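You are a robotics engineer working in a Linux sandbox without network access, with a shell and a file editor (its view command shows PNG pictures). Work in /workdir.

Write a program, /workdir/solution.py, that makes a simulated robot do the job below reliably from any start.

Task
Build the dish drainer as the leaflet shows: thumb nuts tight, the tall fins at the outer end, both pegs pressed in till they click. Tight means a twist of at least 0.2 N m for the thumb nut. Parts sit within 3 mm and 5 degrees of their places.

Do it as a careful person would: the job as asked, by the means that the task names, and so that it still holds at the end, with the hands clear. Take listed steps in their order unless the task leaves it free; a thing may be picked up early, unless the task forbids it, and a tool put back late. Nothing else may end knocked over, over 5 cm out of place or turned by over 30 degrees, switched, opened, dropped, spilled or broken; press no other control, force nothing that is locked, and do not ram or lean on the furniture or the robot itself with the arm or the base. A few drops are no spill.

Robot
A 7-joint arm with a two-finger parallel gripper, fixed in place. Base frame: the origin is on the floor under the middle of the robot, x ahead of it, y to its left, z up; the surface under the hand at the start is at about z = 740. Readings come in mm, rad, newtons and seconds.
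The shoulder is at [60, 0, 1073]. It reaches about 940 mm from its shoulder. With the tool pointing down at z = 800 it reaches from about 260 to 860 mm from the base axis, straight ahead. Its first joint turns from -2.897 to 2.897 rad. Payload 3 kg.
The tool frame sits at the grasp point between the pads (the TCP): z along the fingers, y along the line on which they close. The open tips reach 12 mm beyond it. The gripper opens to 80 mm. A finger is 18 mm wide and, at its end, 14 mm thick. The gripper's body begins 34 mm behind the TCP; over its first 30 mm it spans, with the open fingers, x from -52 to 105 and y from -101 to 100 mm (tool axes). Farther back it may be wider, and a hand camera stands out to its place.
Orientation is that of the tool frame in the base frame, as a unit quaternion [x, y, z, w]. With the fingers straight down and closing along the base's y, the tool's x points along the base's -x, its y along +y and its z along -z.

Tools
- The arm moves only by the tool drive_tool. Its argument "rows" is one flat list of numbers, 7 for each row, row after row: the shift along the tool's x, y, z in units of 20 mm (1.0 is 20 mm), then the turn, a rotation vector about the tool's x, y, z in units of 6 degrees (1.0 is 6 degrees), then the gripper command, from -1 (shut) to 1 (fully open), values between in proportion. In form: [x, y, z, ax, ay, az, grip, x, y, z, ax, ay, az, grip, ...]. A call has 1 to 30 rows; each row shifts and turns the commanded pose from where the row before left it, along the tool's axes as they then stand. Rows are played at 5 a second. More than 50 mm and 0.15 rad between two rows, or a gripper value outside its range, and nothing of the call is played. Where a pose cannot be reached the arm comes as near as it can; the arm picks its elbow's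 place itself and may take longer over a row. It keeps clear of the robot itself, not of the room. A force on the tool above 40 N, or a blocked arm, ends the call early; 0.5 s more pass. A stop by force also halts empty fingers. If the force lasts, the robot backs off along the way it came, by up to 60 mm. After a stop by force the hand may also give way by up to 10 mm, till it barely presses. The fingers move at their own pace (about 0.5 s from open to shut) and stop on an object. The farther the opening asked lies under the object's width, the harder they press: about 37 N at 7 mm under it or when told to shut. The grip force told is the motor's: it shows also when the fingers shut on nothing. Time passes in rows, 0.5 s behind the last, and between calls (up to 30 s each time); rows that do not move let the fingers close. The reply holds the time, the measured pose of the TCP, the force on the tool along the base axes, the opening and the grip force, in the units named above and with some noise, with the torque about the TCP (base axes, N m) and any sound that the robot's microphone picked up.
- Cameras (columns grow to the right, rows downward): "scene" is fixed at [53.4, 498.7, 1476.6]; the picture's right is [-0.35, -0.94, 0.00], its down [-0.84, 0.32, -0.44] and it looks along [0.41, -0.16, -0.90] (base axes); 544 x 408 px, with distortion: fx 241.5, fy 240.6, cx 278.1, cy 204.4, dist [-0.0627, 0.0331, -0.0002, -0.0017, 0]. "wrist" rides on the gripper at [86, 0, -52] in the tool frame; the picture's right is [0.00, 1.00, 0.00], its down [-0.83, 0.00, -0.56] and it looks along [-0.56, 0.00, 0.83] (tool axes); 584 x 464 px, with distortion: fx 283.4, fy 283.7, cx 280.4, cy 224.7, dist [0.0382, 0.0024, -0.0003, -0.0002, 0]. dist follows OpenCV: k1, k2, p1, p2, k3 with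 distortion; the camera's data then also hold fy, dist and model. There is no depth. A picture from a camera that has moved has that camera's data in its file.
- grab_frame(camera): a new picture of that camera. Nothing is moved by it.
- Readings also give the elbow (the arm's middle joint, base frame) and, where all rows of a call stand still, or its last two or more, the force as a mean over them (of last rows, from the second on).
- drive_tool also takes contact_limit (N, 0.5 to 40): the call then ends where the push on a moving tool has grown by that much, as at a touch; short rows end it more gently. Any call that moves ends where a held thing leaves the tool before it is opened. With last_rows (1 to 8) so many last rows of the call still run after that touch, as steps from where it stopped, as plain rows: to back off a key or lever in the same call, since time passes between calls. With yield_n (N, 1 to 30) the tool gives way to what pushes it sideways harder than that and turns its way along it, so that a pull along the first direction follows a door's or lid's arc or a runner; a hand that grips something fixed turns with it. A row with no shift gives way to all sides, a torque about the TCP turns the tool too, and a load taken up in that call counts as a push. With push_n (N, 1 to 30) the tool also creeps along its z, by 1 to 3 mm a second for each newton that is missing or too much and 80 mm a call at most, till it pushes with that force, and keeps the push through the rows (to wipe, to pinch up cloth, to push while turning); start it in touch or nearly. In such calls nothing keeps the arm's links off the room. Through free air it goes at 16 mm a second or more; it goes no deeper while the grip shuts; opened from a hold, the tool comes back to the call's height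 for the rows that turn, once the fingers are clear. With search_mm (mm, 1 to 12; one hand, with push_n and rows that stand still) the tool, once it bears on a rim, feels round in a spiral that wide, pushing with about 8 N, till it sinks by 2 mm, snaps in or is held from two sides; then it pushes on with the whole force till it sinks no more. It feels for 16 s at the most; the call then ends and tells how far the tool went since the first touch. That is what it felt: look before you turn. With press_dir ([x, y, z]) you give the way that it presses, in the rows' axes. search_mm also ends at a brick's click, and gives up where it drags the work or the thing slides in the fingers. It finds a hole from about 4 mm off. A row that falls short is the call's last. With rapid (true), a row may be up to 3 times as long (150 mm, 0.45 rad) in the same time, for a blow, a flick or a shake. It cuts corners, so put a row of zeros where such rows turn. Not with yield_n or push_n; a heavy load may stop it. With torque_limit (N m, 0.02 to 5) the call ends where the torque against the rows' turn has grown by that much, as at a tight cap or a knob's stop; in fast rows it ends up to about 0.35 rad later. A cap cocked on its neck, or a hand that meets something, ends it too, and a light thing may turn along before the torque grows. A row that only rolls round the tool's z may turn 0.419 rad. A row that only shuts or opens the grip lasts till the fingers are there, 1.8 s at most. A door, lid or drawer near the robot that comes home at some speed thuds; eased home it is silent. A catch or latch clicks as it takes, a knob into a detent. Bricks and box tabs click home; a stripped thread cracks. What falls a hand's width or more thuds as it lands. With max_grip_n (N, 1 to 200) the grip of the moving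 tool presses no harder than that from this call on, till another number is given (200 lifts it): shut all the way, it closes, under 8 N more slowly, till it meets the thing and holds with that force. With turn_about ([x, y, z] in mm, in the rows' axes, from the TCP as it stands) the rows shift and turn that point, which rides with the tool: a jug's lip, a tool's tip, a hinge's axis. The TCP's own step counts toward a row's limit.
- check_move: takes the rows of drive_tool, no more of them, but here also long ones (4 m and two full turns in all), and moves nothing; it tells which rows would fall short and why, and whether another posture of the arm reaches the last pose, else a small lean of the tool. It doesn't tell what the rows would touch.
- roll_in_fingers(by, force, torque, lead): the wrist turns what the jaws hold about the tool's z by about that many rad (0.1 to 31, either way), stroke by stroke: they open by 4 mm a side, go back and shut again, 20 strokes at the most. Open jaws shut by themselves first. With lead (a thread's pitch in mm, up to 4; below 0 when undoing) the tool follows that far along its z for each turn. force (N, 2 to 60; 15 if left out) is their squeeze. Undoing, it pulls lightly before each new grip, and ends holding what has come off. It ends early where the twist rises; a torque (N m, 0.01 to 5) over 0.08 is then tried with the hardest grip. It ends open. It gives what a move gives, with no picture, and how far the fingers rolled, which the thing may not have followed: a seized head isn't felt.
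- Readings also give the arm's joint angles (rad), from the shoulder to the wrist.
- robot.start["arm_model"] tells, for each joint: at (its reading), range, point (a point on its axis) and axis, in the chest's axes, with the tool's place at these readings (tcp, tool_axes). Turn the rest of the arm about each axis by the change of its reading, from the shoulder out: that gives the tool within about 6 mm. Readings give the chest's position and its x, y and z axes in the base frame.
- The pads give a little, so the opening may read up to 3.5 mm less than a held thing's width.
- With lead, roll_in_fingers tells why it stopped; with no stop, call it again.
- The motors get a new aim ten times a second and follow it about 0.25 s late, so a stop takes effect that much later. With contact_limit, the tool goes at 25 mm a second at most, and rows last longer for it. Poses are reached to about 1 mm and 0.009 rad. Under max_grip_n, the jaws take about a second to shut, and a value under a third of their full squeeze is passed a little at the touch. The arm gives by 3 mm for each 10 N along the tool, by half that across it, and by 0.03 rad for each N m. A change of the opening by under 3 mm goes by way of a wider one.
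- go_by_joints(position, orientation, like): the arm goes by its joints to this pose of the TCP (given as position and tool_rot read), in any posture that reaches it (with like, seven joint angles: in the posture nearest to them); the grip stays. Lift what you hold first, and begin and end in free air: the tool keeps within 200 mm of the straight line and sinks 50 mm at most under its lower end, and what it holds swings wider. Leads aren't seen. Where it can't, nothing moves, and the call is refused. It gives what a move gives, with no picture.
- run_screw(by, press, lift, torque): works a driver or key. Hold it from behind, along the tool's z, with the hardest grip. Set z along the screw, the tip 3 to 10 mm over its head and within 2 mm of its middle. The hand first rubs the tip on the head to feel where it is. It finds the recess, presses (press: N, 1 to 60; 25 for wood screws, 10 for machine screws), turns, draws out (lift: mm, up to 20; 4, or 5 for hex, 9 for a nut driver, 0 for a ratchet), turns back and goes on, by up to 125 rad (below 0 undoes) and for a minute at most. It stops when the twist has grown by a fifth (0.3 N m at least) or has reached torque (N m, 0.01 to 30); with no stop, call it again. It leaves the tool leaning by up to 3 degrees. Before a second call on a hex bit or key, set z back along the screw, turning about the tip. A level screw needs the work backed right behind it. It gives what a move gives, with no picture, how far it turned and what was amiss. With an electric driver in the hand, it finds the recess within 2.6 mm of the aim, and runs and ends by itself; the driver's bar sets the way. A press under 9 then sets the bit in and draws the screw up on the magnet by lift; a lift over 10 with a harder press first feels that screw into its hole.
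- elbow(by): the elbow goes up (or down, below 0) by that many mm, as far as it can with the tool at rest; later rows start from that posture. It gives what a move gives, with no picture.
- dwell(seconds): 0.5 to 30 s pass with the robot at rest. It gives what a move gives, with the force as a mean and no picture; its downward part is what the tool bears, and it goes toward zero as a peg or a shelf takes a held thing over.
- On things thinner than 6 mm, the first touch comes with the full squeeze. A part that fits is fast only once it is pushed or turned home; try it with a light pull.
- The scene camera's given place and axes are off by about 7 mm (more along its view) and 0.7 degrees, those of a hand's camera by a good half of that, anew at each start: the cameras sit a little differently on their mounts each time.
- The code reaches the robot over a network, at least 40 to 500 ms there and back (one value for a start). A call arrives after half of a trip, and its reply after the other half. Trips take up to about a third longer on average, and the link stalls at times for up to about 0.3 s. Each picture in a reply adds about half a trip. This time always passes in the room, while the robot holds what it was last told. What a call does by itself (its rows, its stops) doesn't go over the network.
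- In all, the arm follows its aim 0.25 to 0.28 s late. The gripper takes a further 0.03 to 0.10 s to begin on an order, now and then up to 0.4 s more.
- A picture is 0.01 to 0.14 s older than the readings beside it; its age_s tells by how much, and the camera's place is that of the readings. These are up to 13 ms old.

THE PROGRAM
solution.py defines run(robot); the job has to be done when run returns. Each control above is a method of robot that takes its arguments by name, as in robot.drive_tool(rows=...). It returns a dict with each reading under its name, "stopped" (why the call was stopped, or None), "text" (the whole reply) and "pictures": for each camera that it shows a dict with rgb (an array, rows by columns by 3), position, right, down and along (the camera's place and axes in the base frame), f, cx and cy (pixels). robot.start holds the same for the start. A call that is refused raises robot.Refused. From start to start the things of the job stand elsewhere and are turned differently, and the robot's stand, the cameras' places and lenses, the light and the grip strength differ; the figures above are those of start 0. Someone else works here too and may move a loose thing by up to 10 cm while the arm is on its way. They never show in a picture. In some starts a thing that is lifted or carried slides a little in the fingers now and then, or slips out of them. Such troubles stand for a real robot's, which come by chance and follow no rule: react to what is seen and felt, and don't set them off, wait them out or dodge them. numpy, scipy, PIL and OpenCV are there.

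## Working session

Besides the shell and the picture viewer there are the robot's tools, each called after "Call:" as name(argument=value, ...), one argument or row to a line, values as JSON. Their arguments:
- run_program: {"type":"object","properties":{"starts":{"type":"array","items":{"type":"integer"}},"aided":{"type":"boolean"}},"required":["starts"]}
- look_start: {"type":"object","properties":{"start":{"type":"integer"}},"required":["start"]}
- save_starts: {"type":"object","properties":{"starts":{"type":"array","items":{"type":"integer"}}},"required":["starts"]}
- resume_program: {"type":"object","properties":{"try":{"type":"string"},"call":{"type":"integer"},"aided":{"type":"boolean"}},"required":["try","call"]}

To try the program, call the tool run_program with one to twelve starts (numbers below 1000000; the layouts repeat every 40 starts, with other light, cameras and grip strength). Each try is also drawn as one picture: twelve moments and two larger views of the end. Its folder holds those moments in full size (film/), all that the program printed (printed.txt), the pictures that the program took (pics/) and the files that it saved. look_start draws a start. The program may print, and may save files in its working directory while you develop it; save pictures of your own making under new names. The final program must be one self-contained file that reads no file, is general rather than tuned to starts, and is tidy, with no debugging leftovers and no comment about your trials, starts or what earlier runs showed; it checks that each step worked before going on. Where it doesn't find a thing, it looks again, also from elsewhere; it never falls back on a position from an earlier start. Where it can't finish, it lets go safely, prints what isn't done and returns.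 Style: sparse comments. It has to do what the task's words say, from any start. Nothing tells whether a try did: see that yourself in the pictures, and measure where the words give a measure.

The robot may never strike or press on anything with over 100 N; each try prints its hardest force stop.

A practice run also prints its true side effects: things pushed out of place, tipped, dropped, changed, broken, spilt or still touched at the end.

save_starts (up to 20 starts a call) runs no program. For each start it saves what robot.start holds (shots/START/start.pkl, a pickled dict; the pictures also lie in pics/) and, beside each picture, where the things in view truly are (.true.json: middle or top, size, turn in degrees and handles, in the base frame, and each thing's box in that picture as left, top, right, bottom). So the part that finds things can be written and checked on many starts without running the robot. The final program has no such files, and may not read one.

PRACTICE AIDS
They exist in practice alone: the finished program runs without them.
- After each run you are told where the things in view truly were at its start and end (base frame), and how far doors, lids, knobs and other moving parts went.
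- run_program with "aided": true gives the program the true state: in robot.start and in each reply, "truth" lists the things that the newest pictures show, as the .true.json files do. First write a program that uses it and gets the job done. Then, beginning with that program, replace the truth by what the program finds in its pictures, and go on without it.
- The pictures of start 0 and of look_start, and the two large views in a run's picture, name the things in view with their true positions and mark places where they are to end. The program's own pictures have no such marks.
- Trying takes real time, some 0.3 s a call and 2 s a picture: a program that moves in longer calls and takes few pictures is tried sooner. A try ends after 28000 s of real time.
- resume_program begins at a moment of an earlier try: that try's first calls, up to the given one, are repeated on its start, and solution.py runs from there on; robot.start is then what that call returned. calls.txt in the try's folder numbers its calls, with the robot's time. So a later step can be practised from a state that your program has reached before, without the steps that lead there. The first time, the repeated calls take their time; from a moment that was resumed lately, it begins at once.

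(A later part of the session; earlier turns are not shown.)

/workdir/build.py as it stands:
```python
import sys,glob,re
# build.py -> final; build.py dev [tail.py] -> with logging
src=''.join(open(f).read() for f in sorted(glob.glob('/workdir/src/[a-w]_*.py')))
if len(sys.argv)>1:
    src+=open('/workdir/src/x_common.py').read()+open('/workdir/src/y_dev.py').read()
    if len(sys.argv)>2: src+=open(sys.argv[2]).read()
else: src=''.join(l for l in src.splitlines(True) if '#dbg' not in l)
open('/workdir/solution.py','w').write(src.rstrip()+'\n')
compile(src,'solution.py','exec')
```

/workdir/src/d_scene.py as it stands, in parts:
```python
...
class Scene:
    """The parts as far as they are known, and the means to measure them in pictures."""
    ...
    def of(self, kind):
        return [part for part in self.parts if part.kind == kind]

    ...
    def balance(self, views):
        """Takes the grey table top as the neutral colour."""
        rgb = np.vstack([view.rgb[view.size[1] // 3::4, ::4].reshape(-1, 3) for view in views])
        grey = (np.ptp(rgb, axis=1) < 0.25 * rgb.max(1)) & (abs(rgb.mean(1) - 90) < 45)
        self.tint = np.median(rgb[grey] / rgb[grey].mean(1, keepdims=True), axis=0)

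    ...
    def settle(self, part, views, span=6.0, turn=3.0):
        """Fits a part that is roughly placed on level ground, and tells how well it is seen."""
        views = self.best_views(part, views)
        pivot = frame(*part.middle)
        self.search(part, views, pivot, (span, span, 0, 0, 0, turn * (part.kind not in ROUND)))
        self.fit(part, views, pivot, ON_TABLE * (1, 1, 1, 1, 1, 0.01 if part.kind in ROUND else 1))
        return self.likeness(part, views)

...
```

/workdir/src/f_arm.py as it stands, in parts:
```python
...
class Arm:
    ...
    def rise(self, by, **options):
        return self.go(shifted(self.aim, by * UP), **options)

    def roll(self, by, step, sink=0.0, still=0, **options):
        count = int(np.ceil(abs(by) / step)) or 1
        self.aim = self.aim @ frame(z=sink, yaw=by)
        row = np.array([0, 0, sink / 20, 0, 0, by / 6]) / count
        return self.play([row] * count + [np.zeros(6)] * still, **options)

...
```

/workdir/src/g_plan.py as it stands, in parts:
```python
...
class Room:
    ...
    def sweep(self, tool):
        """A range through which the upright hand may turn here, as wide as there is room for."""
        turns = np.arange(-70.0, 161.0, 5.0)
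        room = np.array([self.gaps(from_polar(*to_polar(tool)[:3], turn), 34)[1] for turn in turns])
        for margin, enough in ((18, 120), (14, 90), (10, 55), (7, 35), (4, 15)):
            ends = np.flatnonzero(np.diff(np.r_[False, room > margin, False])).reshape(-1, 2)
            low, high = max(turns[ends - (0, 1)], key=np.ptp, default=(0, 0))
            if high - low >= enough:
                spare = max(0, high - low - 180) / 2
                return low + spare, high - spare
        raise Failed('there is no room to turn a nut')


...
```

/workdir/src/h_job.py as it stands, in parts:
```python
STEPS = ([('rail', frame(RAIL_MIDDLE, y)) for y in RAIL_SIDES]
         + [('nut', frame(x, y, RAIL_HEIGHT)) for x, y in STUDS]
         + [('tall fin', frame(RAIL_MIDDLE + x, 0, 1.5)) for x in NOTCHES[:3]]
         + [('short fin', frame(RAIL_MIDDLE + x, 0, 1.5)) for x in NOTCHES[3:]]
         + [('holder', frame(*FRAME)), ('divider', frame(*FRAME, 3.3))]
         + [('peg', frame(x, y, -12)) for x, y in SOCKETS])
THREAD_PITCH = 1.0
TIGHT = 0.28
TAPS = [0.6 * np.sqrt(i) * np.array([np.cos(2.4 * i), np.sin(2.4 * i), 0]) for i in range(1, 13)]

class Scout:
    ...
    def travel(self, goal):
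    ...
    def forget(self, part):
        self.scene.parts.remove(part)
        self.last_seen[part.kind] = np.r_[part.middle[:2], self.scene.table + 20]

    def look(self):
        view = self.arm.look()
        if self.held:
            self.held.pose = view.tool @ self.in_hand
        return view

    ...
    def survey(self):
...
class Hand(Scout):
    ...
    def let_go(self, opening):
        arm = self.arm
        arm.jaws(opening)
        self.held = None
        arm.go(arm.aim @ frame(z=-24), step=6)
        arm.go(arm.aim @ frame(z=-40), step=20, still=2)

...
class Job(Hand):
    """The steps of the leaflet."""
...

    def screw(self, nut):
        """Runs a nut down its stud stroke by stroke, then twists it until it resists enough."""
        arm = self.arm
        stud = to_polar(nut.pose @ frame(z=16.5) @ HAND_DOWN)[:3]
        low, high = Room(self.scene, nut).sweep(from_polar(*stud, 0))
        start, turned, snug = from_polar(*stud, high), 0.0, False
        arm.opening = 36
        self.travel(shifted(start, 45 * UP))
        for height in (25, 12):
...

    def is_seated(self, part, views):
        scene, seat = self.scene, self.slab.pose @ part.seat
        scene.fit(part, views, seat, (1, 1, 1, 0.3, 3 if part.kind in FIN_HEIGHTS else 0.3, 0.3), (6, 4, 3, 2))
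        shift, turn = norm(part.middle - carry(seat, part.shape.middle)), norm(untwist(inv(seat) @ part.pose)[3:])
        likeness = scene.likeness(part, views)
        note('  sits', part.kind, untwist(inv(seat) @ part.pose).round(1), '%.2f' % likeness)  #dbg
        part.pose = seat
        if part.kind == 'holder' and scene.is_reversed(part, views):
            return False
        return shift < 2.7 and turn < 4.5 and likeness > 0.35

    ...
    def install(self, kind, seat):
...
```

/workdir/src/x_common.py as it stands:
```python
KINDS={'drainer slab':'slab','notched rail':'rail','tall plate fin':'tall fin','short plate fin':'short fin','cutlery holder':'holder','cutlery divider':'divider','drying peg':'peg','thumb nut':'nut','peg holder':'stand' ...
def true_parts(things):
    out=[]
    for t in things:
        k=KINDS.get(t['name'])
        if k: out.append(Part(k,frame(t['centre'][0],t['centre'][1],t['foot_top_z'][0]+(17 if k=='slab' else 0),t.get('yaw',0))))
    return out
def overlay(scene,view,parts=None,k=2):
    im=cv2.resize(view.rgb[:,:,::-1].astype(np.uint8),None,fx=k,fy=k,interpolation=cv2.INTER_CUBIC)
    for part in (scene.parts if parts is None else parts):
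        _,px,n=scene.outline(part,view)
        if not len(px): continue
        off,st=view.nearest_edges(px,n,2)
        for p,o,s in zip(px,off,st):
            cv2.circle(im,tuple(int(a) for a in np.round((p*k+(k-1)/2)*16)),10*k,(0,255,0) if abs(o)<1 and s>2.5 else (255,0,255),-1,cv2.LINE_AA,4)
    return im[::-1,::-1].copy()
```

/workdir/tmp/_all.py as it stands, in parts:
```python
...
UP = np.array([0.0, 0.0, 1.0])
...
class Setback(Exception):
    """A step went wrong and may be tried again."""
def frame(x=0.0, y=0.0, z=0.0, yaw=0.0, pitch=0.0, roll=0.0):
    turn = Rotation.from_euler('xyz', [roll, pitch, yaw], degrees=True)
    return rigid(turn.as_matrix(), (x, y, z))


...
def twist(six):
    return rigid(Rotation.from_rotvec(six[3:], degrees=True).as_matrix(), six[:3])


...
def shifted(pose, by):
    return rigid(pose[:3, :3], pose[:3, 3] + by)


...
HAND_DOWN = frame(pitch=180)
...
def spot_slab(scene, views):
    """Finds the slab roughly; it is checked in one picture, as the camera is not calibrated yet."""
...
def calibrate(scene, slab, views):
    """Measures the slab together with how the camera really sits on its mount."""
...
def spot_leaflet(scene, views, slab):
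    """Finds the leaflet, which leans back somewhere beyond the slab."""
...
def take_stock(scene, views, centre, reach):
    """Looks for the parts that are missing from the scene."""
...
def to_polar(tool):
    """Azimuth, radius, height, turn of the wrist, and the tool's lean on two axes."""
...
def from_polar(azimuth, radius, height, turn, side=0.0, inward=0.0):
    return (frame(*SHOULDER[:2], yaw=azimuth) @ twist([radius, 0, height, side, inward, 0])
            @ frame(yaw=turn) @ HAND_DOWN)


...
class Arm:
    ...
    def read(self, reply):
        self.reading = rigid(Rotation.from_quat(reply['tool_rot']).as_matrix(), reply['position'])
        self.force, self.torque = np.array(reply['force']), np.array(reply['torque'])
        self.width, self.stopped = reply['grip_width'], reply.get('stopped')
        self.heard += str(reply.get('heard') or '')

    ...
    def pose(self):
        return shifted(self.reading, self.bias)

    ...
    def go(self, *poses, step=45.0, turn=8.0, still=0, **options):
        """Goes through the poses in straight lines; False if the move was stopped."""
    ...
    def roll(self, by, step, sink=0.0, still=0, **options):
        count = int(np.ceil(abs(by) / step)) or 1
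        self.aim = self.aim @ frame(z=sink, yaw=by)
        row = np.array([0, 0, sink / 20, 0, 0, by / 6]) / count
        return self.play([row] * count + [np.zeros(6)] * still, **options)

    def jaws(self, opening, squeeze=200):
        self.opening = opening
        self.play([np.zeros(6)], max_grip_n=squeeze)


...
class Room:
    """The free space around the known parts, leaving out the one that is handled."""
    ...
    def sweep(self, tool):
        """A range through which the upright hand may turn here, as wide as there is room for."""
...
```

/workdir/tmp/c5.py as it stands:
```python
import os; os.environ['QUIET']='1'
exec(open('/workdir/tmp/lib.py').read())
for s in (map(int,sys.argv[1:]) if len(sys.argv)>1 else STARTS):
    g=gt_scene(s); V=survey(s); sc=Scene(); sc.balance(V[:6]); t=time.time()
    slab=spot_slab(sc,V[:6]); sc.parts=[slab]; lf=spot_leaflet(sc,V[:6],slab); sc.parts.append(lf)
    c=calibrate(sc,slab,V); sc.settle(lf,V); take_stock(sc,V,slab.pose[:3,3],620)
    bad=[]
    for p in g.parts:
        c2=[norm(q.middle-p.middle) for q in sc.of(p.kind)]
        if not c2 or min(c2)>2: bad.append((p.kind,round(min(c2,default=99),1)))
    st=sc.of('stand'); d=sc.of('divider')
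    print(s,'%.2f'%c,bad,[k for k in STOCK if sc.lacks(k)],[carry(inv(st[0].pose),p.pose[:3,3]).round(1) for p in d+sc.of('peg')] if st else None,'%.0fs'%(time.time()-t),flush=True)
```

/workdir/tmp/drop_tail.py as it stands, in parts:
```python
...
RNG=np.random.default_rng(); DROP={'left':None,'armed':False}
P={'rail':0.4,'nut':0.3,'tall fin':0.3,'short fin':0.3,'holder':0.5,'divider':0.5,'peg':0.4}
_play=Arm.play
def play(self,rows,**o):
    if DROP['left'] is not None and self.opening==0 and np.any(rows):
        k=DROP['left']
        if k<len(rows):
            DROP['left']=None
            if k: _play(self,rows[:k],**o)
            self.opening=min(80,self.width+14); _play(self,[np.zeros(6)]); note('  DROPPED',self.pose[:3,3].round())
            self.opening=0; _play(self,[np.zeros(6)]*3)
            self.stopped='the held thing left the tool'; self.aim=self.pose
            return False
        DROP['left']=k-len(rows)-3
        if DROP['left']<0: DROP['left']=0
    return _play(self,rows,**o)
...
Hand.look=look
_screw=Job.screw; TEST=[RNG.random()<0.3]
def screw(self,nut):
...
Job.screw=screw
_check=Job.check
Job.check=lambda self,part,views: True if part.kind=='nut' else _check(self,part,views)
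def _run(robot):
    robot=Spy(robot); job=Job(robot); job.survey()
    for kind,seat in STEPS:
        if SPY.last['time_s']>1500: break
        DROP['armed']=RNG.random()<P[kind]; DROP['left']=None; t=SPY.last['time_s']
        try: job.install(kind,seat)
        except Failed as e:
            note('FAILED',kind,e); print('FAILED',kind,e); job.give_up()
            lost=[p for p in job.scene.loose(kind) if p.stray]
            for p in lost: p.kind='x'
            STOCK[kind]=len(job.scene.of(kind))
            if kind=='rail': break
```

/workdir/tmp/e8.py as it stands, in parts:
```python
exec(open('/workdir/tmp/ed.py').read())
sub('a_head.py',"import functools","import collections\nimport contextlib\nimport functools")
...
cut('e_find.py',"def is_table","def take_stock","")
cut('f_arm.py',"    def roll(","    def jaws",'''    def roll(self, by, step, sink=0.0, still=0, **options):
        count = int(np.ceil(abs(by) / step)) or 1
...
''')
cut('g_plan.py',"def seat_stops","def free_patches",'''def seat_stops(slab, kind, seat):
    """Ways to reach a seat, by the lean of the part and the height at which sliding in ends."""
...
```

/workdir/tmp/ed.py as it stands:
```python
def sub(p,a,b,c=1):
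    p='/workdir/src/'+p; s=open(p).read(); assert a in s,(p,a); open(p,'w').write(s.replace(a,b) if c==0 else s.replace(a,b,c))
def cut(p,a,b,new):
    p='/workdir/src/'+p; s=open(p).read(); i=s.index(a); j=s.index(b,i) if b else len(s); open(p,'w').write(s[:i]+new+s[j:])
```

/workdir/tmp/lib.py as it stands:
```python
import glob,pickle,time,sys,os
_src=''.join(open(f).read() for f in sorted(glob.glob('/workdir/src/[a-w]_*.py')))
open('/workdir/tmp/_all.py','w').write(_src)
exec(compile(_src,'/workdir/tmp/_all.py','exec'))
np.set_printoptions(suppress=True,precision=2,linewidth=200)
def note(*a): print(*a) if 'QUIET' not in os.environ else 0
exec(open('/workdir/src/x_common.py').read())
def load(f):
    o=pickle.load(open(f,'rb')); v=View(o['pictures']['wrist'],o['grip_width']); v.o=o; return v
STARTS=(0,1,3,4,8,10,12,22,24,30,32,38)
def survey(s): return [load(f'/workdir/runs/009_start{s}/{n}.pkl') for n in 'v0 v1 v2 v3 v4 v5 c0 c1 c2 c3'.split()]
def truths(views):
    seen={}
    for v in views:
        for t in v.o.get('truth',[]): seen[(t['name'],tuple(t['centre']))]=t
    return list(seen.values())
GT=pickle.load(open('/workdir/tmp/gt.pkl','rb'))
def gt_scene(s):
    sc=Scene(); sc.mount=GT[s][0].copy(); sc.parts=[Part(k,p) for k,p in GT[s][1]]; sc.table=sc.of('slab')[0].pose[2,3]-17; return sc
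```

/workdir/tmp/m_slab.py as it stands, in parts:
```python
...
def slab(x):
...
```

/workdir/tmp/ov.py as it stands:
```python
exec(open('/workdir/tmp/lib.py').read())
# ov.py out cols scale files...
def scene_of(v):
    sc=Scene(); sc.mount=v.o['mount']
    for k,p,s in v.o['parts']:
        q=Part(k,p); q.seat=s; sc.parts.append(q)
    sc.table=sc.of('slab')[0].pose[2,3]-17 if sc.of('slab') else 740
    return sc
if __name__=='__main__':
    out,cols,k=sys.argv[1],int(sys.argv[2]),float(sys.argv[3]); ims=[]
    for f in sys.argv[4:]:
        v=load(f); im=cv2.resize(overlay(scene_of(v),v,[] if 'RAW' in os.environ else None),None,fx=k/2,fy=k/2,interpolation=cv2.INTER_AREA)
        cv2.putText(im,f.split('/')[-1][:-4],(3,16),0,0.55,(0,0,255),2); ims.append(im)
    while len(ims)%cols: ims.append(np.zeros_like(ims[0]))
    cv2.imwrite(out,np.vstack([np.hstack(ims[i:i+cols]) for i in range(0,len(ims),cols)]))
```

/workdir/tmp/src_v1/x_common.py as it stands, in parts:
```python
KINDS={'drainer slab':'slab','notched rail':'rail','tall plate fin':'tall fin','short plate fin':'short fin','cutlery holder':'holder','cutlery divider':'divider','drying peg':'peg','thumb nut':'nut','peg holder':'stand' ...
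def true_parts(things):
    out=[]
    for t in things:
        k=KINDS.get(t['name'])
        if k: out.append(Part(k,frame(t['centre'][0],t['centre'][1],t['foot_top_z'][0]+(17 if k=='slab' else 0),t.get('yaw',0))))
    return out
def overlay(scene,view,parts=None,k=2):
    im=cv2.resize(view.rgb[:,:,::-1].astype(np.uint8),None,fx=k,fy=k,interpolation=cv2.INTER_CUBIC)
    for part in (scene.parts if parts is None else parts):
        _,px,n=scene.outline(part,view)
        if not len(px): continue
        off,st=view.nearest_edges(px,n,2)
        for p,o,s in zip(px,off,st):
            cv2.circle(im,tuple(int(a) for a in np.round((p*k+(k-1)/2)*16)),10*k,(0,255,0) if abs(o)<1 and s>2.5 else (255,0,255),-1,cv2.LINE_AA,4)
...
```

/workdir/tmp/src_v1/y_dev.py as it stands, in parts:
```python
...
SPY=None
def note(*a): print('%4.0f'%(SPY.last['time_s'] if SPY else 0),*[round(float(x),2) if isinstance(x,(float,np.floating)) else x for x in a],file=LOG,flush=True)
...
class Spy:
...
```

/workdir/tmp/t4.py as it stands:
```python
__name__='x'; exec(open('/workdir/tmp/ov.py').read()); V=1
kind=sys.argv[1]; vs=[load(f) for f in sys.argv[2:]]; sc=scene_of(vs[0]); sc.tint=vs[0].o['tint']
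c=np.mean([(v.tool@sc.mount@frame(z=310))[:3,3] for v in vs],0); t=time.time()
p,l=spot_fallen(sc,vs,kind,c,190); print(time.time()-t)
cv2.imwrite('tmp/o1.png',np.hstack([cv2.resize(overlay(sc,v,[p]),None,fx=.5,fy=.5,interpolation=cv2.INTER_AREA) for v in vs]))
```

```bash
cd /workdir; cat runs/012_start0/calls.txt | cut -c1-200 | tail -12; grep -v "^{" runs/012_start0/printed.txt | cut -c1-260 | grep -v -E "^(joint|elbow|chest|tool_rot|position|time_s)" | tail -50; grep -n "TIGHT =" tmp/src_v1/h_job.py; grep -h -B1 "torque grew" runs/019_start5[0-3]/log.txt | grep -A1 "torque grew" | grep -v '^--' | cut -c1-100 | head -40
```

```text
54 85.0 s drive_tool
55 89.6 s drive_tool
56 89.8 s grab_frame
57 91.3 s drive_tool
58 93.1 s drive_tool
59 94.1 s drive_tool
60 95.2 s drive_tool
61 96.3 s drive_tool
62 132.8 s roll_in_fingers
63 196.8 s roll_in_fingers
64 197.9 s drive_tool
65 198.0 s grab_frame
grip nut [ 0.  0. 15.  0. -0. 15.] 37.5
 seen (np.float64(0.7818181818181819), 55) [-0.7 -0.8  0.  -0.  -0.   0. ]
 width 25.1 [0.8 0.1 0.5] [-1.1 -0.6 -0.1  0.1 -0.1  0.1]
 lifted 25.1 [ 1.  -0.4 -0.5]
 in hand [-1.4  -0.02  0.72  0.12  0.05  0.  ] (np.float64(0.7297297297297297), 37)
 slab [-0.26  0.09 -0.    0.   -0.   -0.05] (np.float64(0.96875), 64)
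 above [ -1.12  -0.19 -14.21   0.07  -0.21  -0.18] [-1.1 -0.6  0.1]
 down [-1.5   1.11 -8.51  0.07 -0.21 -0.18] [ 0.  -0.5  0. ] stopped in row 6: the force on the tool changed by as much as was asked; the commanded pose now lies on the row's line, as far along as the tool got
== state nut_on call 58
roll z 42.5 rel -101 [-1.5 -2.5 -1.8] [0.04 0.03 0.01] 25.1 None
roll z 42.4 rel -131 [-3.1 -3.6  6.2] [ 0.01 -0.03 -0.02] 25.1 None
roll z 41.6 rel 199 [-0.3 -4.3 -3.5] [-0.02  0.17 -0.01] 25.1 None
force: [-0.3, -4.3, -3.5]
torque: [-0.02, 0.17, -0.01]
grip_width: 25.1
grip_force: 36.7
rif z 40.8 rel 17 [ 0.  -0.1  1.2] [-0.03  0.01  0.01] 40.8 None
force: [0.0, -0.1, 1.2]
mean force: [0.17, 0.0, -0.11]
torque: [-0.03, 0.01, 0.01]
grip_width: 40.8
grip_force: 0.0
fingers rolled: 6.301
strokes: 4
rif z 38.9 rel -133 [0.8 0.3 0.7] [ 0.02 -0.04 -0.04] 40.4 None
force: [0.8, 0.3, 0.7]
mean force: [0.17, 0.25, 0.08]
torque: [0.02, -0.04, -0.04]
grip_width: 40.4
grip_force: 0.0
fingers rolled: 18.326
strokes: 7
11:TIGHT = 0.3
 233   stroke 2175 25.2 [-0.3 -0.9  0.3] 0.03 stopped in row 5: the torque grew by the amount asked;
 242   stroke 2204 24.7 [ 0.2  0.1 -0.8] -0.1 stopped in row 13: the torque grew by the amount asked
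 395   stroke 2215 25.5 [0.4 0.5 0.6] 0.09 stopped in row 6: the torque grew by the amount asked; th
 404   stroke 2239 25.0 [-0.2  2.5 -1.2] -0.18 stopped in row 11: the torque grew by the amount aske
 508   stroke 2161 25.6 [ 0.   0.2 -0.6] 0.02 stopped in row 4: the torque grew by the amount asked;
 516   stroke 2177 24.9 [-0.2  0.3 -0.3] -0.26 stopped in row 8: the torque grew by the amount asked
 630   stroke 2203 25.4 [-0.3 -1.1  0.9] 0.13 stopped in row 5: the torque grew by the amount asked;
 639   stroke 2233 24.9 [-0.5 -1.9  1.2] -0.14 stopped in row 13: the torque grew by the amount aske
 302   stroke 2234 24.8 [-0.5 -1.6  0.9] 0.03 stopped in row 6: the torque grew by the amount asked;
 312   stroke 2265 24.9 [-1.6 -0.1  1.3] -0.17 stopped in row 14: the torque grew by the amount aske
 479   stroke 2208 25.5 [0.8 0.6 0.3] 0.03 stopped in row 6: the torque grew by the amount asked; th
 487   stroke 2222 25.5 [-0.3  0.1 -0.6] -0.13 stopped in row 7: the torque grew by the amount asked
 594   stroke 2183 25.2 [-1.6  0.7  0.2] 0.03 stopped in row 5: the torque grew by the amount asked;
 602   stroke 2199 25.3 [-0.9 -0.6  0.7] -0.14 stopped in row 7: the torque grew by the amount asked
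 708   stroke 2162 25.4 [ 0.6  0.  -0.2] -0.02 stopped in row 4: the torque grew by the amount asked
 716   stroke 2177 24.4 [ 0.8  0.2 -1. ] -0.13 stopped in row 7: the torque grew by the amount asked
 229   stroke 2170 25.2 [-0.5 -1.1  0.5] -0.01 stopped in row 5: the torque grew by the amount asked
 237   stroke 2192 24.7 [ 0.3  1.1 -0.4] -0.2 stopped in row 10: the torque grew by the amount asked
 347   stroke 2174 25.3 [-1.2 -0.3 -0.1] 0.0 stopped in row 5: the torque grew by the amount asked; 
 354   stroke 2187 25.2 [-0.3 -0.1  0.9] -0.14 stopped in row 7: the torque grew by the amount asked
 469   stroke 2169 25.1 [-1.   0.   0.8] -0.02 stopped in row 5: the torque grew by the amount asked
 478   stroke 2194 24.7 [-0.5 -1.1  1. ] -0.05 stopped in row 11: the torque grew by the amount aske
 643   stroke 2167 25.6 [-2.2 -3.5  0.5] -0.03 stopped in row 5: the torque grew by the amount asked
 651   stroke 2188 24.6 [1.5 1.8 0.6] -0.23 stopped in row 10: the torque grew by the amount asked; 
```

```bash
cd /workdir; cat > tmp/torque_tail.py <<'E'
N=[0]
def screw(self,nut):
    arm=self.arm; N[0]+=1
    stud = to_polar(nut.pose @ frame(z=16.5) @ HAND_DOWN)[:3]
    low, high = Room(self.scene, nut).sweep(from_polar(*stud, 0))
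    start=from_polar(*stud, high); arm.opening=36; self.travel(shifted(start,45*UP)); arm.go(shifted(start,12*UP),step=10); arm.go(start,step=3,contact_limit=6)
    def back(): arm.jaws(34); arm.roll(to_polar(arm.aim)[3] - high, 23.9); arm.go(start)
    def yaw():
        arm.look(); t=min((t for t in SPY.truth if t['name']=='thumb nut'),key=lambda t:norm(np.array(t['centre'])-nut.middle),default={}); return t.get('yaw'),t.get('foot_top_z')
    for i in range(40):
        arm.jaws(0,9); ok=arm.roll(high-low,20,(high-low)/360+(i<2),torque_limit=0.1); back()
        if not ok: break
    note('NUT',N[0],'sweep',low,high,'snug',yaw())
    def rif(tq):
        arm.go(from_polar(*stud,(high+low)/2)); o=arm.robot.roll_in_fingers(by=1.5,torque=tq,lead=1); arm.read(o); arm.aim=arm.pose
        note('  rif',tq,[l for l in o['text'].split('\n') if not l.startswith(('time','pos','tool','force','joint','elbow','chest','grip','mean','torque:'))],yaw()); back()
    if N[0]==3:
        for tq in (0.2,0.3,0.45,0.8): rif(tq)
    if N[0]==2: start=shifted(start,-2.5*UP); arm.go(start)
    for lim in (0.2,0.3,0.4,0.5,0.7,1.2) if N[0]<3 else (0.5,1.2):
        arm.jaws(0,200); gf=SPY.last['grip_force']; ok=arm.roll(min(75,high-low),2.5 if N[0]!=2 else 7,torque_limit=lim); a=high-to_polar(arm.pose)[3]; tz=arm.torque[2]; back()
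        note('  limit',lim,'stopped' if not ok else 'slipped','rolled %.0f'%a,'grip',gf,'tz',tz,yaw())
    if N[0]<3: rif(0.45)
    self.let_go(36)
Job.screw=screw
def _run(robot):
    robot=Spy(robot); job=Job(robot); job.survey()
    for kind,seat in STEPS[:5]: job.install(kind,seat)
E
python3 build.py dev tmp/torque_tail.py
```

```text
(no output)
```

Call:
run_program(
  starts=[56,58,62],
  aided=true,
)

```text
start 56: the program ran to its end; ended at 835 s after 487 calls; force stops 0; side effects: none; picture: runs/022_start56/film.png
truly, at the start (base frame, mm): drainer slab middle [519.0, 387.0, 765.0], turned -49.0 degrees; notched rail middle [268.0, 292.0, 751.0], turned -46.0 degrees; notched rail middle [387.0, 290.0, 751.0], turned -48.0 degrees; tall plate fin middle [182.0, 695.0, 795.0], turned -56.0 degrees; tall plate fin middle [239.0, 610.0, 795.0], turned -56.0 degrees; tall plate fin middle [258.0, 581.0, 795.0], turned -56.0 degrees; short plate fin middle [201.0, 666.0, 779.0], turned -56.0 degrees; short plate fin middle [220.0, 638.0, 779.0], turned -56.0 degrees; short plate fin middle [277.0, 553.0, 779.0], turned -56.0 degrees; cutlery holder middle [816.0, 208.0, 781.0], turned 10.0 degrees; cutlery divider middle [669.0, 155.0, 809.0], turned -60.0 degrees; thumb nut middle [207.0, 445.0, 748.0], turned 142.0 degrees; thumb nut middle [58.0, 622.0, 748.0], turned -65.0 degrees; thumb nut middle [578.0, 102.0, 748.0], turned -177.0 degrees; thumb nut middle [603.0, 21.0, 748.0], turned 130.0 degrees; drying peg middle [698.0, 106.0, 808.0], turned 120.0 degrees
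truly, at the end (base frame, mm): drainer slab middle [515.0, 386.0, 765.0], turned -50.0 degrees; notched rail middle [435.0, 412.0, 768.0], turned -50.0 degrees; notched rail middle [502.0, 470.0, 768.0], turned -50.0 degrees; tall plate fin middle [182.0, 695.0, 795.0], turned -56.0 degrees; tall plate fin middle [239.0, 610.0, 795.0], turned -56.0 degrees; tall plate fin middle [258.0, 581.0, 795.0], turned -56.0 degrees; short plate fin middle [201.0, 666.0, 779.0], turned -56.0 degrees; short plate fin middle [220.0, 638.0, 779.0], turned -56.0 degrees; short plate fin middle [277.0, 553.0, 779.0], turned -56.0 degrees; thumb nut middle [502.0, 332.0, 787.0], turned 62.0 degrees; thumb nut middle [58.0, 622.0, 748.0], turned -65.0 degrees; thumb nut middle [367.0, 491.0, 787.0], turned -169.0 degrees; thumb nut middle [435.0, 549.0, 787.0], turned 159.0 degrees; dish drainer leaflet middle [690.0, 559.0, 873.0], turned -35.0 degrees; fin holder middle [230.0, 624.0, 752.0], turned -56.0 degrees

start 58: the program ran to its end; ended at 897 s after 582 calls; force stops 0; side effects: none; picture: runs/022_start58/film.png
truly, at the start (base frame, mm): drainer slab middle [436.0, 392.0, 765.0], turned 133.0 degrees; notched rail middle [143.0, 370.0, 751.0], turned 141.0 degrees; notched rail middle [345.0, 211.0, 751.0], turned -8.0 degrees; tall plate fin middle [147.0, 729.0, 795.0], turned -50.0 degrees; tall plate fin middle [212.0, 650.0, 795.0], turned -50.0 degrees; tall plate fin middle [234.0, 624.0, 795.0], turned -50.0 degrees; short plate fin middle [169.0, 703.0, 779.0], turned -50.0 degrees; short plate fin middle [191.0, 677.0, 779.0], turned -50.0 degrees; short plate fin middle [256.0, 598.0, 779.0], turned -50.0 degrees; cutlery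 holder middle [788.0, 185.0, 781.0], turned 70.0 degrees; cutlery divider middle [542.0, 147.0, 809.0], turned -45.0 degrees; thumb nut middle [206.0, 431.0, 748.0], turned -13.0 degrees; thumb nut middle [110.0, 519.0, 748.0], turned 89.0 degrees; thumb nut middle [458.0, 58.0, 748.0], turned 49.0 degrees; thumb nut middle [553.0, -28.0, 748.0], turned 1.0 degrees; drying peg middle [582.0, 107.0, 808.0], turned 135.0 degrees
truly, at the end (base frame, mm): drainer slab middle [436.0, 392.0, 765.0], turned 133.0 degrees; notched rail middle [517.0, 370.0, 768.0], turned 132.0 degrees; notched rail middle [452.0, 309.0, 768.0], turned 132.0 degrees; tall plate fin middle [147.0, 729.0, 795.0], turned -50.0 degrees; tall plate fin middle [212.0, 650.0, 795.0], turned -50.0 degrees; tall plate fin middle [234.0, 624.0, 795.0], turned -50.0 degrees; short plate fin middle [169.0, 703.0, 779.0], turned -50.0 degrees; short plate fin middle [191.0, 677.0, 779.0], turned -50.0 degrees; short plate fin middle [256.0, 598.0, 779.0], turned -50.0 degrees; cutlery holder middle [788.0, 185.0, 781.0], turned 70.0 degrees; thumb nut middle [588.0, 293.0, 787.0], turned -94.0 degrees; thumb nut middle [110.0, 519.0, 748.0], turned 89.0 degrees; thumb nut middle [448.0, 446.0, 787.0], turned 60.0 degrees; drying peg middle [621.0, 67.0, 808.0], turned 135.0 degrees; dish drainer leaflet middle [569.0, 625.0, 873.0], turned -49.0 degrees; fin holder middle [202.0, 664.0, 752.0], turned -50.0 degrees

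start 62: the program ran to its end; ended at 863 s after 539 calls; force stops 0; side effects: none; picture: runs/022_start62/film.png
truly, at the start (base frame, mm): drainer slab middle [461.0, 490.0, 765.0], turned -47.0 degrees; notched rail middle [258.0, 433.0, 751.0], turned -7.0 degrees; notched rail middle [462.0, 237.0, 751.0], turned -39.0 degrees; tall plate fin middle [161.0, 782.0, 795.0], turned -32.0 degrees; tall plate fin middle [247.0, 727.0, 795.0], turned -32.0 degrees; tall plate fin middle [276.0, 709.0, 795.0], turned -32.0 degrees; short plate fin middle [190.0, 763.0, 779.0], turned -32.0 degrees; short plate fin middle [218.0, 745.0, 779.0], turned -32.0 degrees; short plate fin middle [305.0, 690.0, 779.0], turned -32.0 degrees; cutlery holder middle [702.0, 347.0, 781.0], turned -46.0 degrees; cutlery divider middle [657.0, 247.0, 809.0], turned -40.0 degrees; thumb nut middle [198.0, 585.0, 748.0], turned -133.0 degrees; thumb nut middle [158.0, 618.0, 748.0], turned 54.0 degrees; thumb nut middle [647.0, 131.0, 748.0], turned -46.0 degrees; thumb nut middle [609.0, 197.0, 748.0], turned 91.0 degrees; drying peg middle [699.0, 211.0, 808.0], turned 140.0 degrees
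truly, at the end (base frame, mm): drainer slab middle [459.0, 489.0, 765.0], turned -48.0 degrees; notched rail middle [377.0, 513.0, 768.0], turned -48.0 degrees; notched rail middle [444.0, 573.0, 768.0], turned 132.0 degrees; tall plate fin middle [161.0, 782.0, 795.0], turned -32.0 degrees; tall plate fin middle [247.0, 727.0, 795.0], turned -32.0 degrees; tall plate fin middle [285.0, 724.0, 795.0], turned -32.0 degrees; short plate fin middle [190.0, 763.0, 779.0], turned -32.0 degrees; short plate fin middle [218.0, 745.0, 779.0], turned -32.0 degrees; short plate fin middle [305.0, 690.0, 779.0], turned -32.0 degrees; cutlery holder middle [702.0, 347.0, 781.0], turned -46.0 degrees; cutlery divider middle [657.0, 247.0, 809.0], turned -40.0 degrees; thumb nut middle [447.0, 435.0, 787.0], turned 54.0 degrees; thumb nut middle [307.0, 589.0, 787.0], turned -64.0 degrees; thumb nut middle [609.0, 197.0, 748.0], turned 91.0 degrees; drying peg middle [699.0, 211.0, 808.0], turned 140.0 degrees; drying peg middle [742.0, 175.0, 808.0], turned 140.0 degrees
```

```bash
cd /workdir; for d in runs/022*; do echo $d; grep -E "NUT|limit|rif|HEARD|SETBACK|Error|GONE" $d/log.txt | cut -c1-260; done
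```

```text
runs/022_start56
 277 NUT 1 sweep -45.0 135.0 snug (-145.0, [779.0, 794.0])
 283   limit 0.2 stopped rolled 9 grip 21.8 tz -0.12 (-147.0, [779.0, 794.0])
 291   limit 0.3 stopped rolled 17 grip 21.6 tz -0.12 (-154.0, [779.0, 794.0])
 300   limit 0.4 stopped rolled 28 grip 22.0 tz -0.1 (-163.0, [779.0, 794.0])
 312   limit 0.5 slipped rolled 74 grip 22.1 tz 0.15 (-165.0, [779.0, 794.0])
 325   limit 0.7 slipped rolled 74 grip 22.0 tz 0.16 (-167.0, [779.0, 794.0])
 336   limit 1.2 slipped rolled 74 grip 21.6 tz 0.22 (-168.0, [779.0, 794.0])
 348   rif 0.45 ['fingers rolled: 1.501', 'strokes: 2'] (-168.0, [779.0, 794.0])
 541 NUT 2 sweep -65.0 45.0 snug (-167.0, [779.0, 794.0])
 547   limit 0.2 stopped rolled 14 grip 21.8 tz -0.02 (178.0, [779.0, 794.0])
 553   limit 0.3 stopped rolled 20 grip 22.5 tz -0.1 (171.0, [779.0, 794.0])
 561   limit 0.4 slipped rolled 74 grip 22.2 tz 0.11 (164.0, [779.0, 794.0])
 569   limit 0.5 slipped rolled 74 grip 21.8 tz 0.21 (162.0, [779.0, 794.0])
 578   limit 0.7 slipped rolled 74 grip 22.2 tz 0.09 (161.0, [779.0, 794.0])
 585   limit 1.2 slipped rolled 74 grip 22.4 tz 0.08 (160.0, [779.0, 794.0])
 596   rif 0.45 ['fingers rolled: 1.501', 'strokes: 2'] (159.0, [779.0, 794.0])
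 743 NUT 3 sweep -45.0 135.0 snug (84.0, [779.0, 794.0])
 758   rif 0.2 ['fingers rolled: 0.017', 'strokes: 2', 'stopped: the twist at the wrist rose to the torque asked for'] (73.0, [779.0, 794.0])
 771   rif 0.3 ['fingers rolled: 1.501', 'strokes: 2'] (71.0, [779.0, 794.0])
 786   rif 0.45 ['fingers rolled: 1.501', 'strokes: 2'] (70.0, [779.0, 794.0])
 801   rif 0.8 ['fingers rolled: 1.501', 'strokes: 2'] (68.0, [779.0, 794.0])
 818   limit 0.5 slipped rolled 75 grip 22.0 tz 0.08 (63.0, [779.0, 794.0])
 830   limit 1.2 slipped rolled 75 grip 22.0 tz 0.08 (62.0, [779.0, 794.0])
runs/022_start58
 278 NUT 1 sweep -45.0 135.0 snug (-64.0, [779.0, 794.0])
 284   limit 0.2 stopped rolled 7 grip 26.6 tz -0.11 (-71.0, [779.0, 794.0])
 290   limit 0.3 stopped rolled 9 grip 26.8 tz -0.07 (-80.0, [779.0, 794.0])
 297   limit 0.4 stopped rolled 14 grip 27.3 tz -0.06 (-87.0, [779.0, 794.0])
 311   limit 0.5 slipped rolled 74 grip 27.1 tz 0.2 (-91.0, [779.0, 794.0])
 324   limit 0.7 slipped rolled 75 grip 26.4 tz 0.09 (-93.0, [779.0, 794.0])
 335   limit 1.2 slipped rolled 74 grip 27.1 tz 0.05 (-94.0, [779.0, 794.0])
 346   rif 0.45 ['fingers rolled: 1.501', 'strokes: 2'] (-94.0, [779.0, 794.0])
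 602 NUT 2 sweep -70.0 -50.0 snug (-124.0, [783.0, 798.0])
 608   limit 0.2 slipped rolled 20 grip 26.8 tz -0.02 (-144.0, [783.0, 798.0])
 614   limit 0.3 slipped rolled 20 grip 26.9 tz 0.05 (-164.0, [783.0, 798.0])
 620   limit 0.4 slipped rolled 20 grip 27.4 tz -0.03 (176.0, [783.0, 798.0])
 625   limit 0.5 slipped rolled 20 grip 26.6 tz -0.03 (156.0, [782.0, 798.0])
 631   limit 0.7 slipped rolled 20 grip 26.8 tz -0.06 (136.0, [782.0, 798.0])
 636   limit 1.2 slipped rolled 20 grip 26.6 tz 0.0 (115.0, [782.0, 798.0])
 651   rif 0.45 ['fingers rolled: 1.501', 'strokes: 2'] (30.0, [782.0, 798.0])
 802 NUT 3 sweep -45.0 135.0 snug (85.0, [779.0, 794.0])
 818   rif 0.2 ['fingers rolled: 0.017', 'strokes: 2', 'stopped: the twist at the wrist rose to the torque asked for'] (77.0, [779.0, 794.0])
 833   rif 0.3 ['fingers rolled: 1.501', 'strokes: 2'] (73.0, [779.0, 794.0])
 848   rif 0.45 ['fingers rolled: 1.501', 'strokes: 2'] (72.0, [779.0, 794.0])
 863   rif 0.8 ['fingers rolled: 1.501', 'strokes: 2'] (71.0, [779.0, 794.0])
 881   limit 0.5 slipped rolled 75 grip 26.6 tz 0.18 (61.0, [779.0, 794.0])
 892   limit 1.2 slipped rolled 75 grip 27.1 tz 0.33 (60.0, [779.0, 794.0])
runs/022_start62
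 309 NUT 1 sweep 0.0 105.0 snug (-36.0, [779.0, 794.0])
 315   limit 0.2 stopped rolled 11 grip 22.2 tz -0.07 (-47.0, [779.0, 794.0])
 321   limit 0.3 stopped rolled 14 grip 22.4 tz -0.14 (-52.0, [779.0, 794.0])
 329   limit 0.4 stopped rolled 23 grip 21.7 tz -0.06 (-59.0, [779.0, 794.0])
 342   limit 0.5 slipped rolled 75 grip 21.8 tz 0.09 (-60.0, [779.0, 794.0])
 355   limit 0.7 slipped rolled 75 grip 22.1 tz -0.02 (-62.0, [779.0, 794.0])
 365   limit 1.2 slipped rolled 75 grip 21.9 tz 0.16 (-63.0, [779.0, 794.0])
 375   rif 0.45 ['fingers rolled: 1.501', 'strokes: 2'] (-63.0, [779.0, 794.0])
 560 NUT 2 sweep 35.0 130.0 snug (-76.0, [779.0, 794.0])
 566   limit 0.2 stopped rolled 12 grip 21.3 tz -0.2 (-87.0, [779.0, 794.0])
 571   limit 0.3 stopped rolled 18 grip 22.5 tz -0.18 (-93.0, [779.0, 794.0])
 578   limit 0.4 slipped rolled 75 grip 21.9 tz 0.15 (-99.0, [779.0, 794.0])
 588   limit 0.5 slipped rolled 75 grip 22.1 tz -0.01 (-102.0, [779.0, 794.0])
 597   limit 0.7 slipped rolled 74 grip 22.1 tz 0.12 (-103.0, [779.0, 794.0])
 605   limit 1.2 slipped rolled 75 grip 21.5 tz 0.08 (-103.0, [779.0, 794.0])
 615   rif 0.45 ['fingers rolled: 1.501', 'strokes: 2'] (-104.0, [779.0, 794.0])
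 758 NUT 3 sweep -45.0 135.0 snug (72.0, [779.0, 794.0])
 784   rif 0.2 ['fingers rolled: 1.361', 'strokes: 4', 'stopped: the twist at the wrist rose to the torque asked for'] (65.0, [779.0, 794.0])
 799   rif 0.3 ['fingers rolled: 1.501', 'strokes: 2'] (63.0, [779.0, 794.0])
 815   rif 0.45 ['fingers rolled: 1.501', 'strokes: 2'] (61.0, [779.0, 794.0])
 830   rif 0.8 ['fingers rolled: 1.501', 'strokes: 2'] (60.0, [779.0, 794.0])
 847   limit 0.5 slipped rolled 74 grip 21.9 tz 0.23 (56.0, [779.0, 794.0])
 858   limit 1.2 slipped rolled 74 grip 21.5 tz 0.23 (54.0, [779.0, 794.0])
```

```bash
cd /workdir; python3 - <<'E'
exec(open('tmp/ed.py').read())
sub('g_plan.py',"np.arange(-70.0, 161.0, 5.0)","np.arange(-90.0, 171.0, 5.0)")
sub('h_job.py',"TIGHT = 0.28\n","SNUG, FIRM, TIGHT = 0.1, 0.36, 0.24\n")
cut('h_job.py',"    def screw(self, nut):","    def is_seated",'''    def stroke(self, start, span, limit, sink=0.0):
        """Turns the nut by one stroke and goes back; tells if the twist reached the limit."""
        arm, light = self.arm, limit == SNUG
        arm.jaws(0, 9 if light else 200)
        if abs(arm.width - 24.8) > 2.5:
            raise Setback('the nut is not on its stud')
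        free = arm.roll(span if light else min(span, 60), 20 if light else 3, sink, torque_limit=limit)
        reached = not free and 'torque grew' in arm.stopped
        note('  stroke', limit, '%.0f' % (to_polar(start)[3] - to_polar(arm.pose)[3]), arm.width, arm.force, arm.torque[2], (arm.stopped or '')[8:50])  #dbg
        arm.jaws(34)
        arm.roll(to_polar(arm.aim)[3] - to_polar(start)[3], 23.9)
        arm.go(start)
        return reached

    def screw(self, nut):
        """Runs a nut down its stud, twists it firmly, and tests that it is tight."""
        arm = self.arm
        stud = to_polar(nut.pose @ frame(z=16) @ HAND_DOWN)[:3]
        low, high = Room(self.scene, nut).sweep(from_polar(*stud, 0))
        start, span = from_polar(*stud, high), high - low
        arm.opening = 36
        self.travel(shifted(start, 45 * UP))
        for height in (25, 12):
            arm.go(shifted(start, height * UP), step=10)
        arm.go(start, step=3, contact_limit=6)
        note('  sweep', low, high, (arm.pose - start)[:3, 3], arm.stopped)  #dbg
        try:
            for turned in np.arange(0, 3200, span):
                if self.stroke(start, span, SNUG, THREAD_PITCH * span / 360 + (turned < 300)):
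                    self.stroke(start, span, FIRM)
                    self.stroke(start, span, FIRM)
                    if self.stroke(start, span, TIGHT):
                        return
            raise Setback('a nut did not get tight')
        except Setback:
            self.forget(nut)
            raise
        finally:
            self.let_go(36)

''')
sub('f_arm.py',"def roll(self, by, step, sink=0.0, still=0, **options):","def roll(self, by, step, sink=0.0, **options):")
sub('f_arm.py',"self.play([row] * count + [np.zeros(6)] * still, **options)","self.play([row] * count, **options)")
s=open('tmp/drop_tail.py').read()
i=s.index('_screw=Job.screw'); j=s.index('_check=Job.check')
s=s[:i]+"Job.screw=lambda self,nut: None\n"+s[j:]
s=s.replace("P={'rail':0.4,'nut':0.3,'tall fin':0.3,'short fin':0.3,'holder':0.5,'divider':0.5,'peg':0.4}","P={'rail':0,'nut':0,'tall fin':0.15,'short fin':0.15,'holder':0.6,'divider':0.8,'peg':0.7}")
s=s.replace("            self.opening=min(80","""            if RNG.random()<0.7:
                a=RNG.uniform(0,6.3); self.aim=self.pose; DROP['left']=None
                if self.aim[2,3]<900: self.rise(25)
                self.go(self.aim@twist([0,0,0,25*np.cos(a),25*np.sin(a),0]))
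            self.opening=min(80""")
s=s.replace("        if SPY.last['time_s']>1500: break\n","        if SPY.last['time_s']>1000: break\n        if kind=='nut': continue\n")
open('tmp/drop_tail.py','w').write(s)
E
python3 build.py dev tmp/drop_tail.py
export OMP_NUM_THREADS=1; (python3 tmp/c5.py 0 1 3 4 8 10 > tmp/o1.txt 2>&1 &); python3 tmp/c5.py 12 22 24 30 32 38 | cut -d'[' -f1-3; sleep 8; cut -d'[' -f1-3 tmp/o1.txt
R=runs/021_start59; python3 tmp/t4.py nut $R/p0123.pkl $R/p0125.pkl $R/p0127.pkl | tail -2; R=runs/021_start57; python3 tmp/t4.py divider $R/p0384.pkl $R/p0386.pkl $R/p0388.pkl | tail -2;  python3 tmp/t4.py holder $R/p0328.pkl $R/p0330.pkl $R/p0332.pkl | tail -2
```

```text
12 0.93 [] [] 
22 0.95 [] [] 
24 0.90 [('holder', np.float64(6.3))] [] 
30 0.94 [] [] 
32 0.94 [] [] 
38 0.94 [] [] 
0 0.87 [] [] 
1 0.93 [] [] 
3 0.94 [('rack', np.float64(4.7))] [] 
4 0.94 [('tall fin', np.float64(2.7)), ('short fin', np.float64(6.6))] [] 
8 0.92 [] [] 
10 0.93 [] [] 
  fallen nut [451. 494. 765.] up [ -0.  -0. -10.] 0.89 0.95
6.815223217010498
  fallen divider [749. 116. 808.] up [-0.  0. 10.] 0.92 0.60
4.589736461639404
8.99733018875122Traceback (most recent call last):
  File "/workdir/tmp/t4.py", line 5, in <module>
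    cv2.imwrite('tmp/o1.png',np.hstack([cv2.resize(overlay(sc,v,[p]),None,fx=.5,fy=.5,interpolation=cv2.INTER_AREA) for v in vs]))
                                                   ~~~~~~~^^^^^^^^^^
  File "<string>", line 11, in overlay
  File "/workdir/tmp/_all.py", line 507, in outline
    points, tangents = part.shape.edges(carry(inv(part.pose), camera[:3, 3]))
                       ^^^^^^^^^^
AttributeError: 'NoneType' object has no attribute 'shape'
```

```bash
cd /workdir; export OMP_NUM_THREADS=1; sed -i "s/^c=np.mean/if 'RM' in os.environ: sc.parts=sc.parts[:-1]\nc=np.mean/" tmp/t4.py; R=runs/021_start57; RM=1 python3 tmp/t4.py holder $R/p0328.pkl $R/p0330.pkl $R/p0332.pkl | tail -2
python3 - <<'E'
import os; os.environ['QUIET']='1'
exec(open('/workdir/tmp/lib.py').read())
for s,k,name in ((24,'holder','cutlery holder'),(4,'short fin','short plate fin')):
    g=gt_scene(s); V=survey(s); print([p.middle for p in g.of(k)],[t['centre'] for t in truths(V) if t['name']==name])
    sc=Scene(); sc.balance(V[:6]); slab=spot_slab(sc,V[:6]); sc.parts=[slab]; lf=spot_leaflet(sc,V[:6],slab); sc.parts.append(lf)
    c=calibrate(sc,slab,V); sc.settle(lf,V); take_stock(sc,V,slab.pose[:3,3],620); print([p.middle for p in sc.of(k)])
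E
```

```text
8.64691972732544
[array([824.23, 188.52, 781.  ])] [[822.0, 186.0, 781.0]]
[array([818.37, 190.71, 781.29])]
[array([201.7 , 804.8 , 779.03]), array([205.26, 772.57, 779.01]), array([228.22, 671.24, 779.25])] [[200.0, 803.0, 779.0], [207.0, 769.0, 779.0], [227.0, 669.0, 779.0]]
[array([228.48, 671.07, 779.43]), array([211.71, 771.35, 779.22]), array([201.96, 804.51, 779.27])]Traceback (most recent call last):
  File "/workdir/tmp/t4.py", line 6, in <module>
    cv2.imwrite('tmp/o1.png',np.hstack([cv2.resize(overlay(sc,v,[p]),None,fx=.5,fy=.5,interpolation=cv2.INTER_AREA) for v in vs]))
                                                   ~~~~~~~^^^^^^^^^^
  File "<string>", line 11, in overlay
  File "/workdir/tmp/_all.py", line 507, in outline
    points, tangents = part.shape.edges(carry(inv(part.pose), camera[:3, 3]))
                       ^^^^^^^^^^
AttributeError: 'NoneType' object has no attribute 'shape'
```

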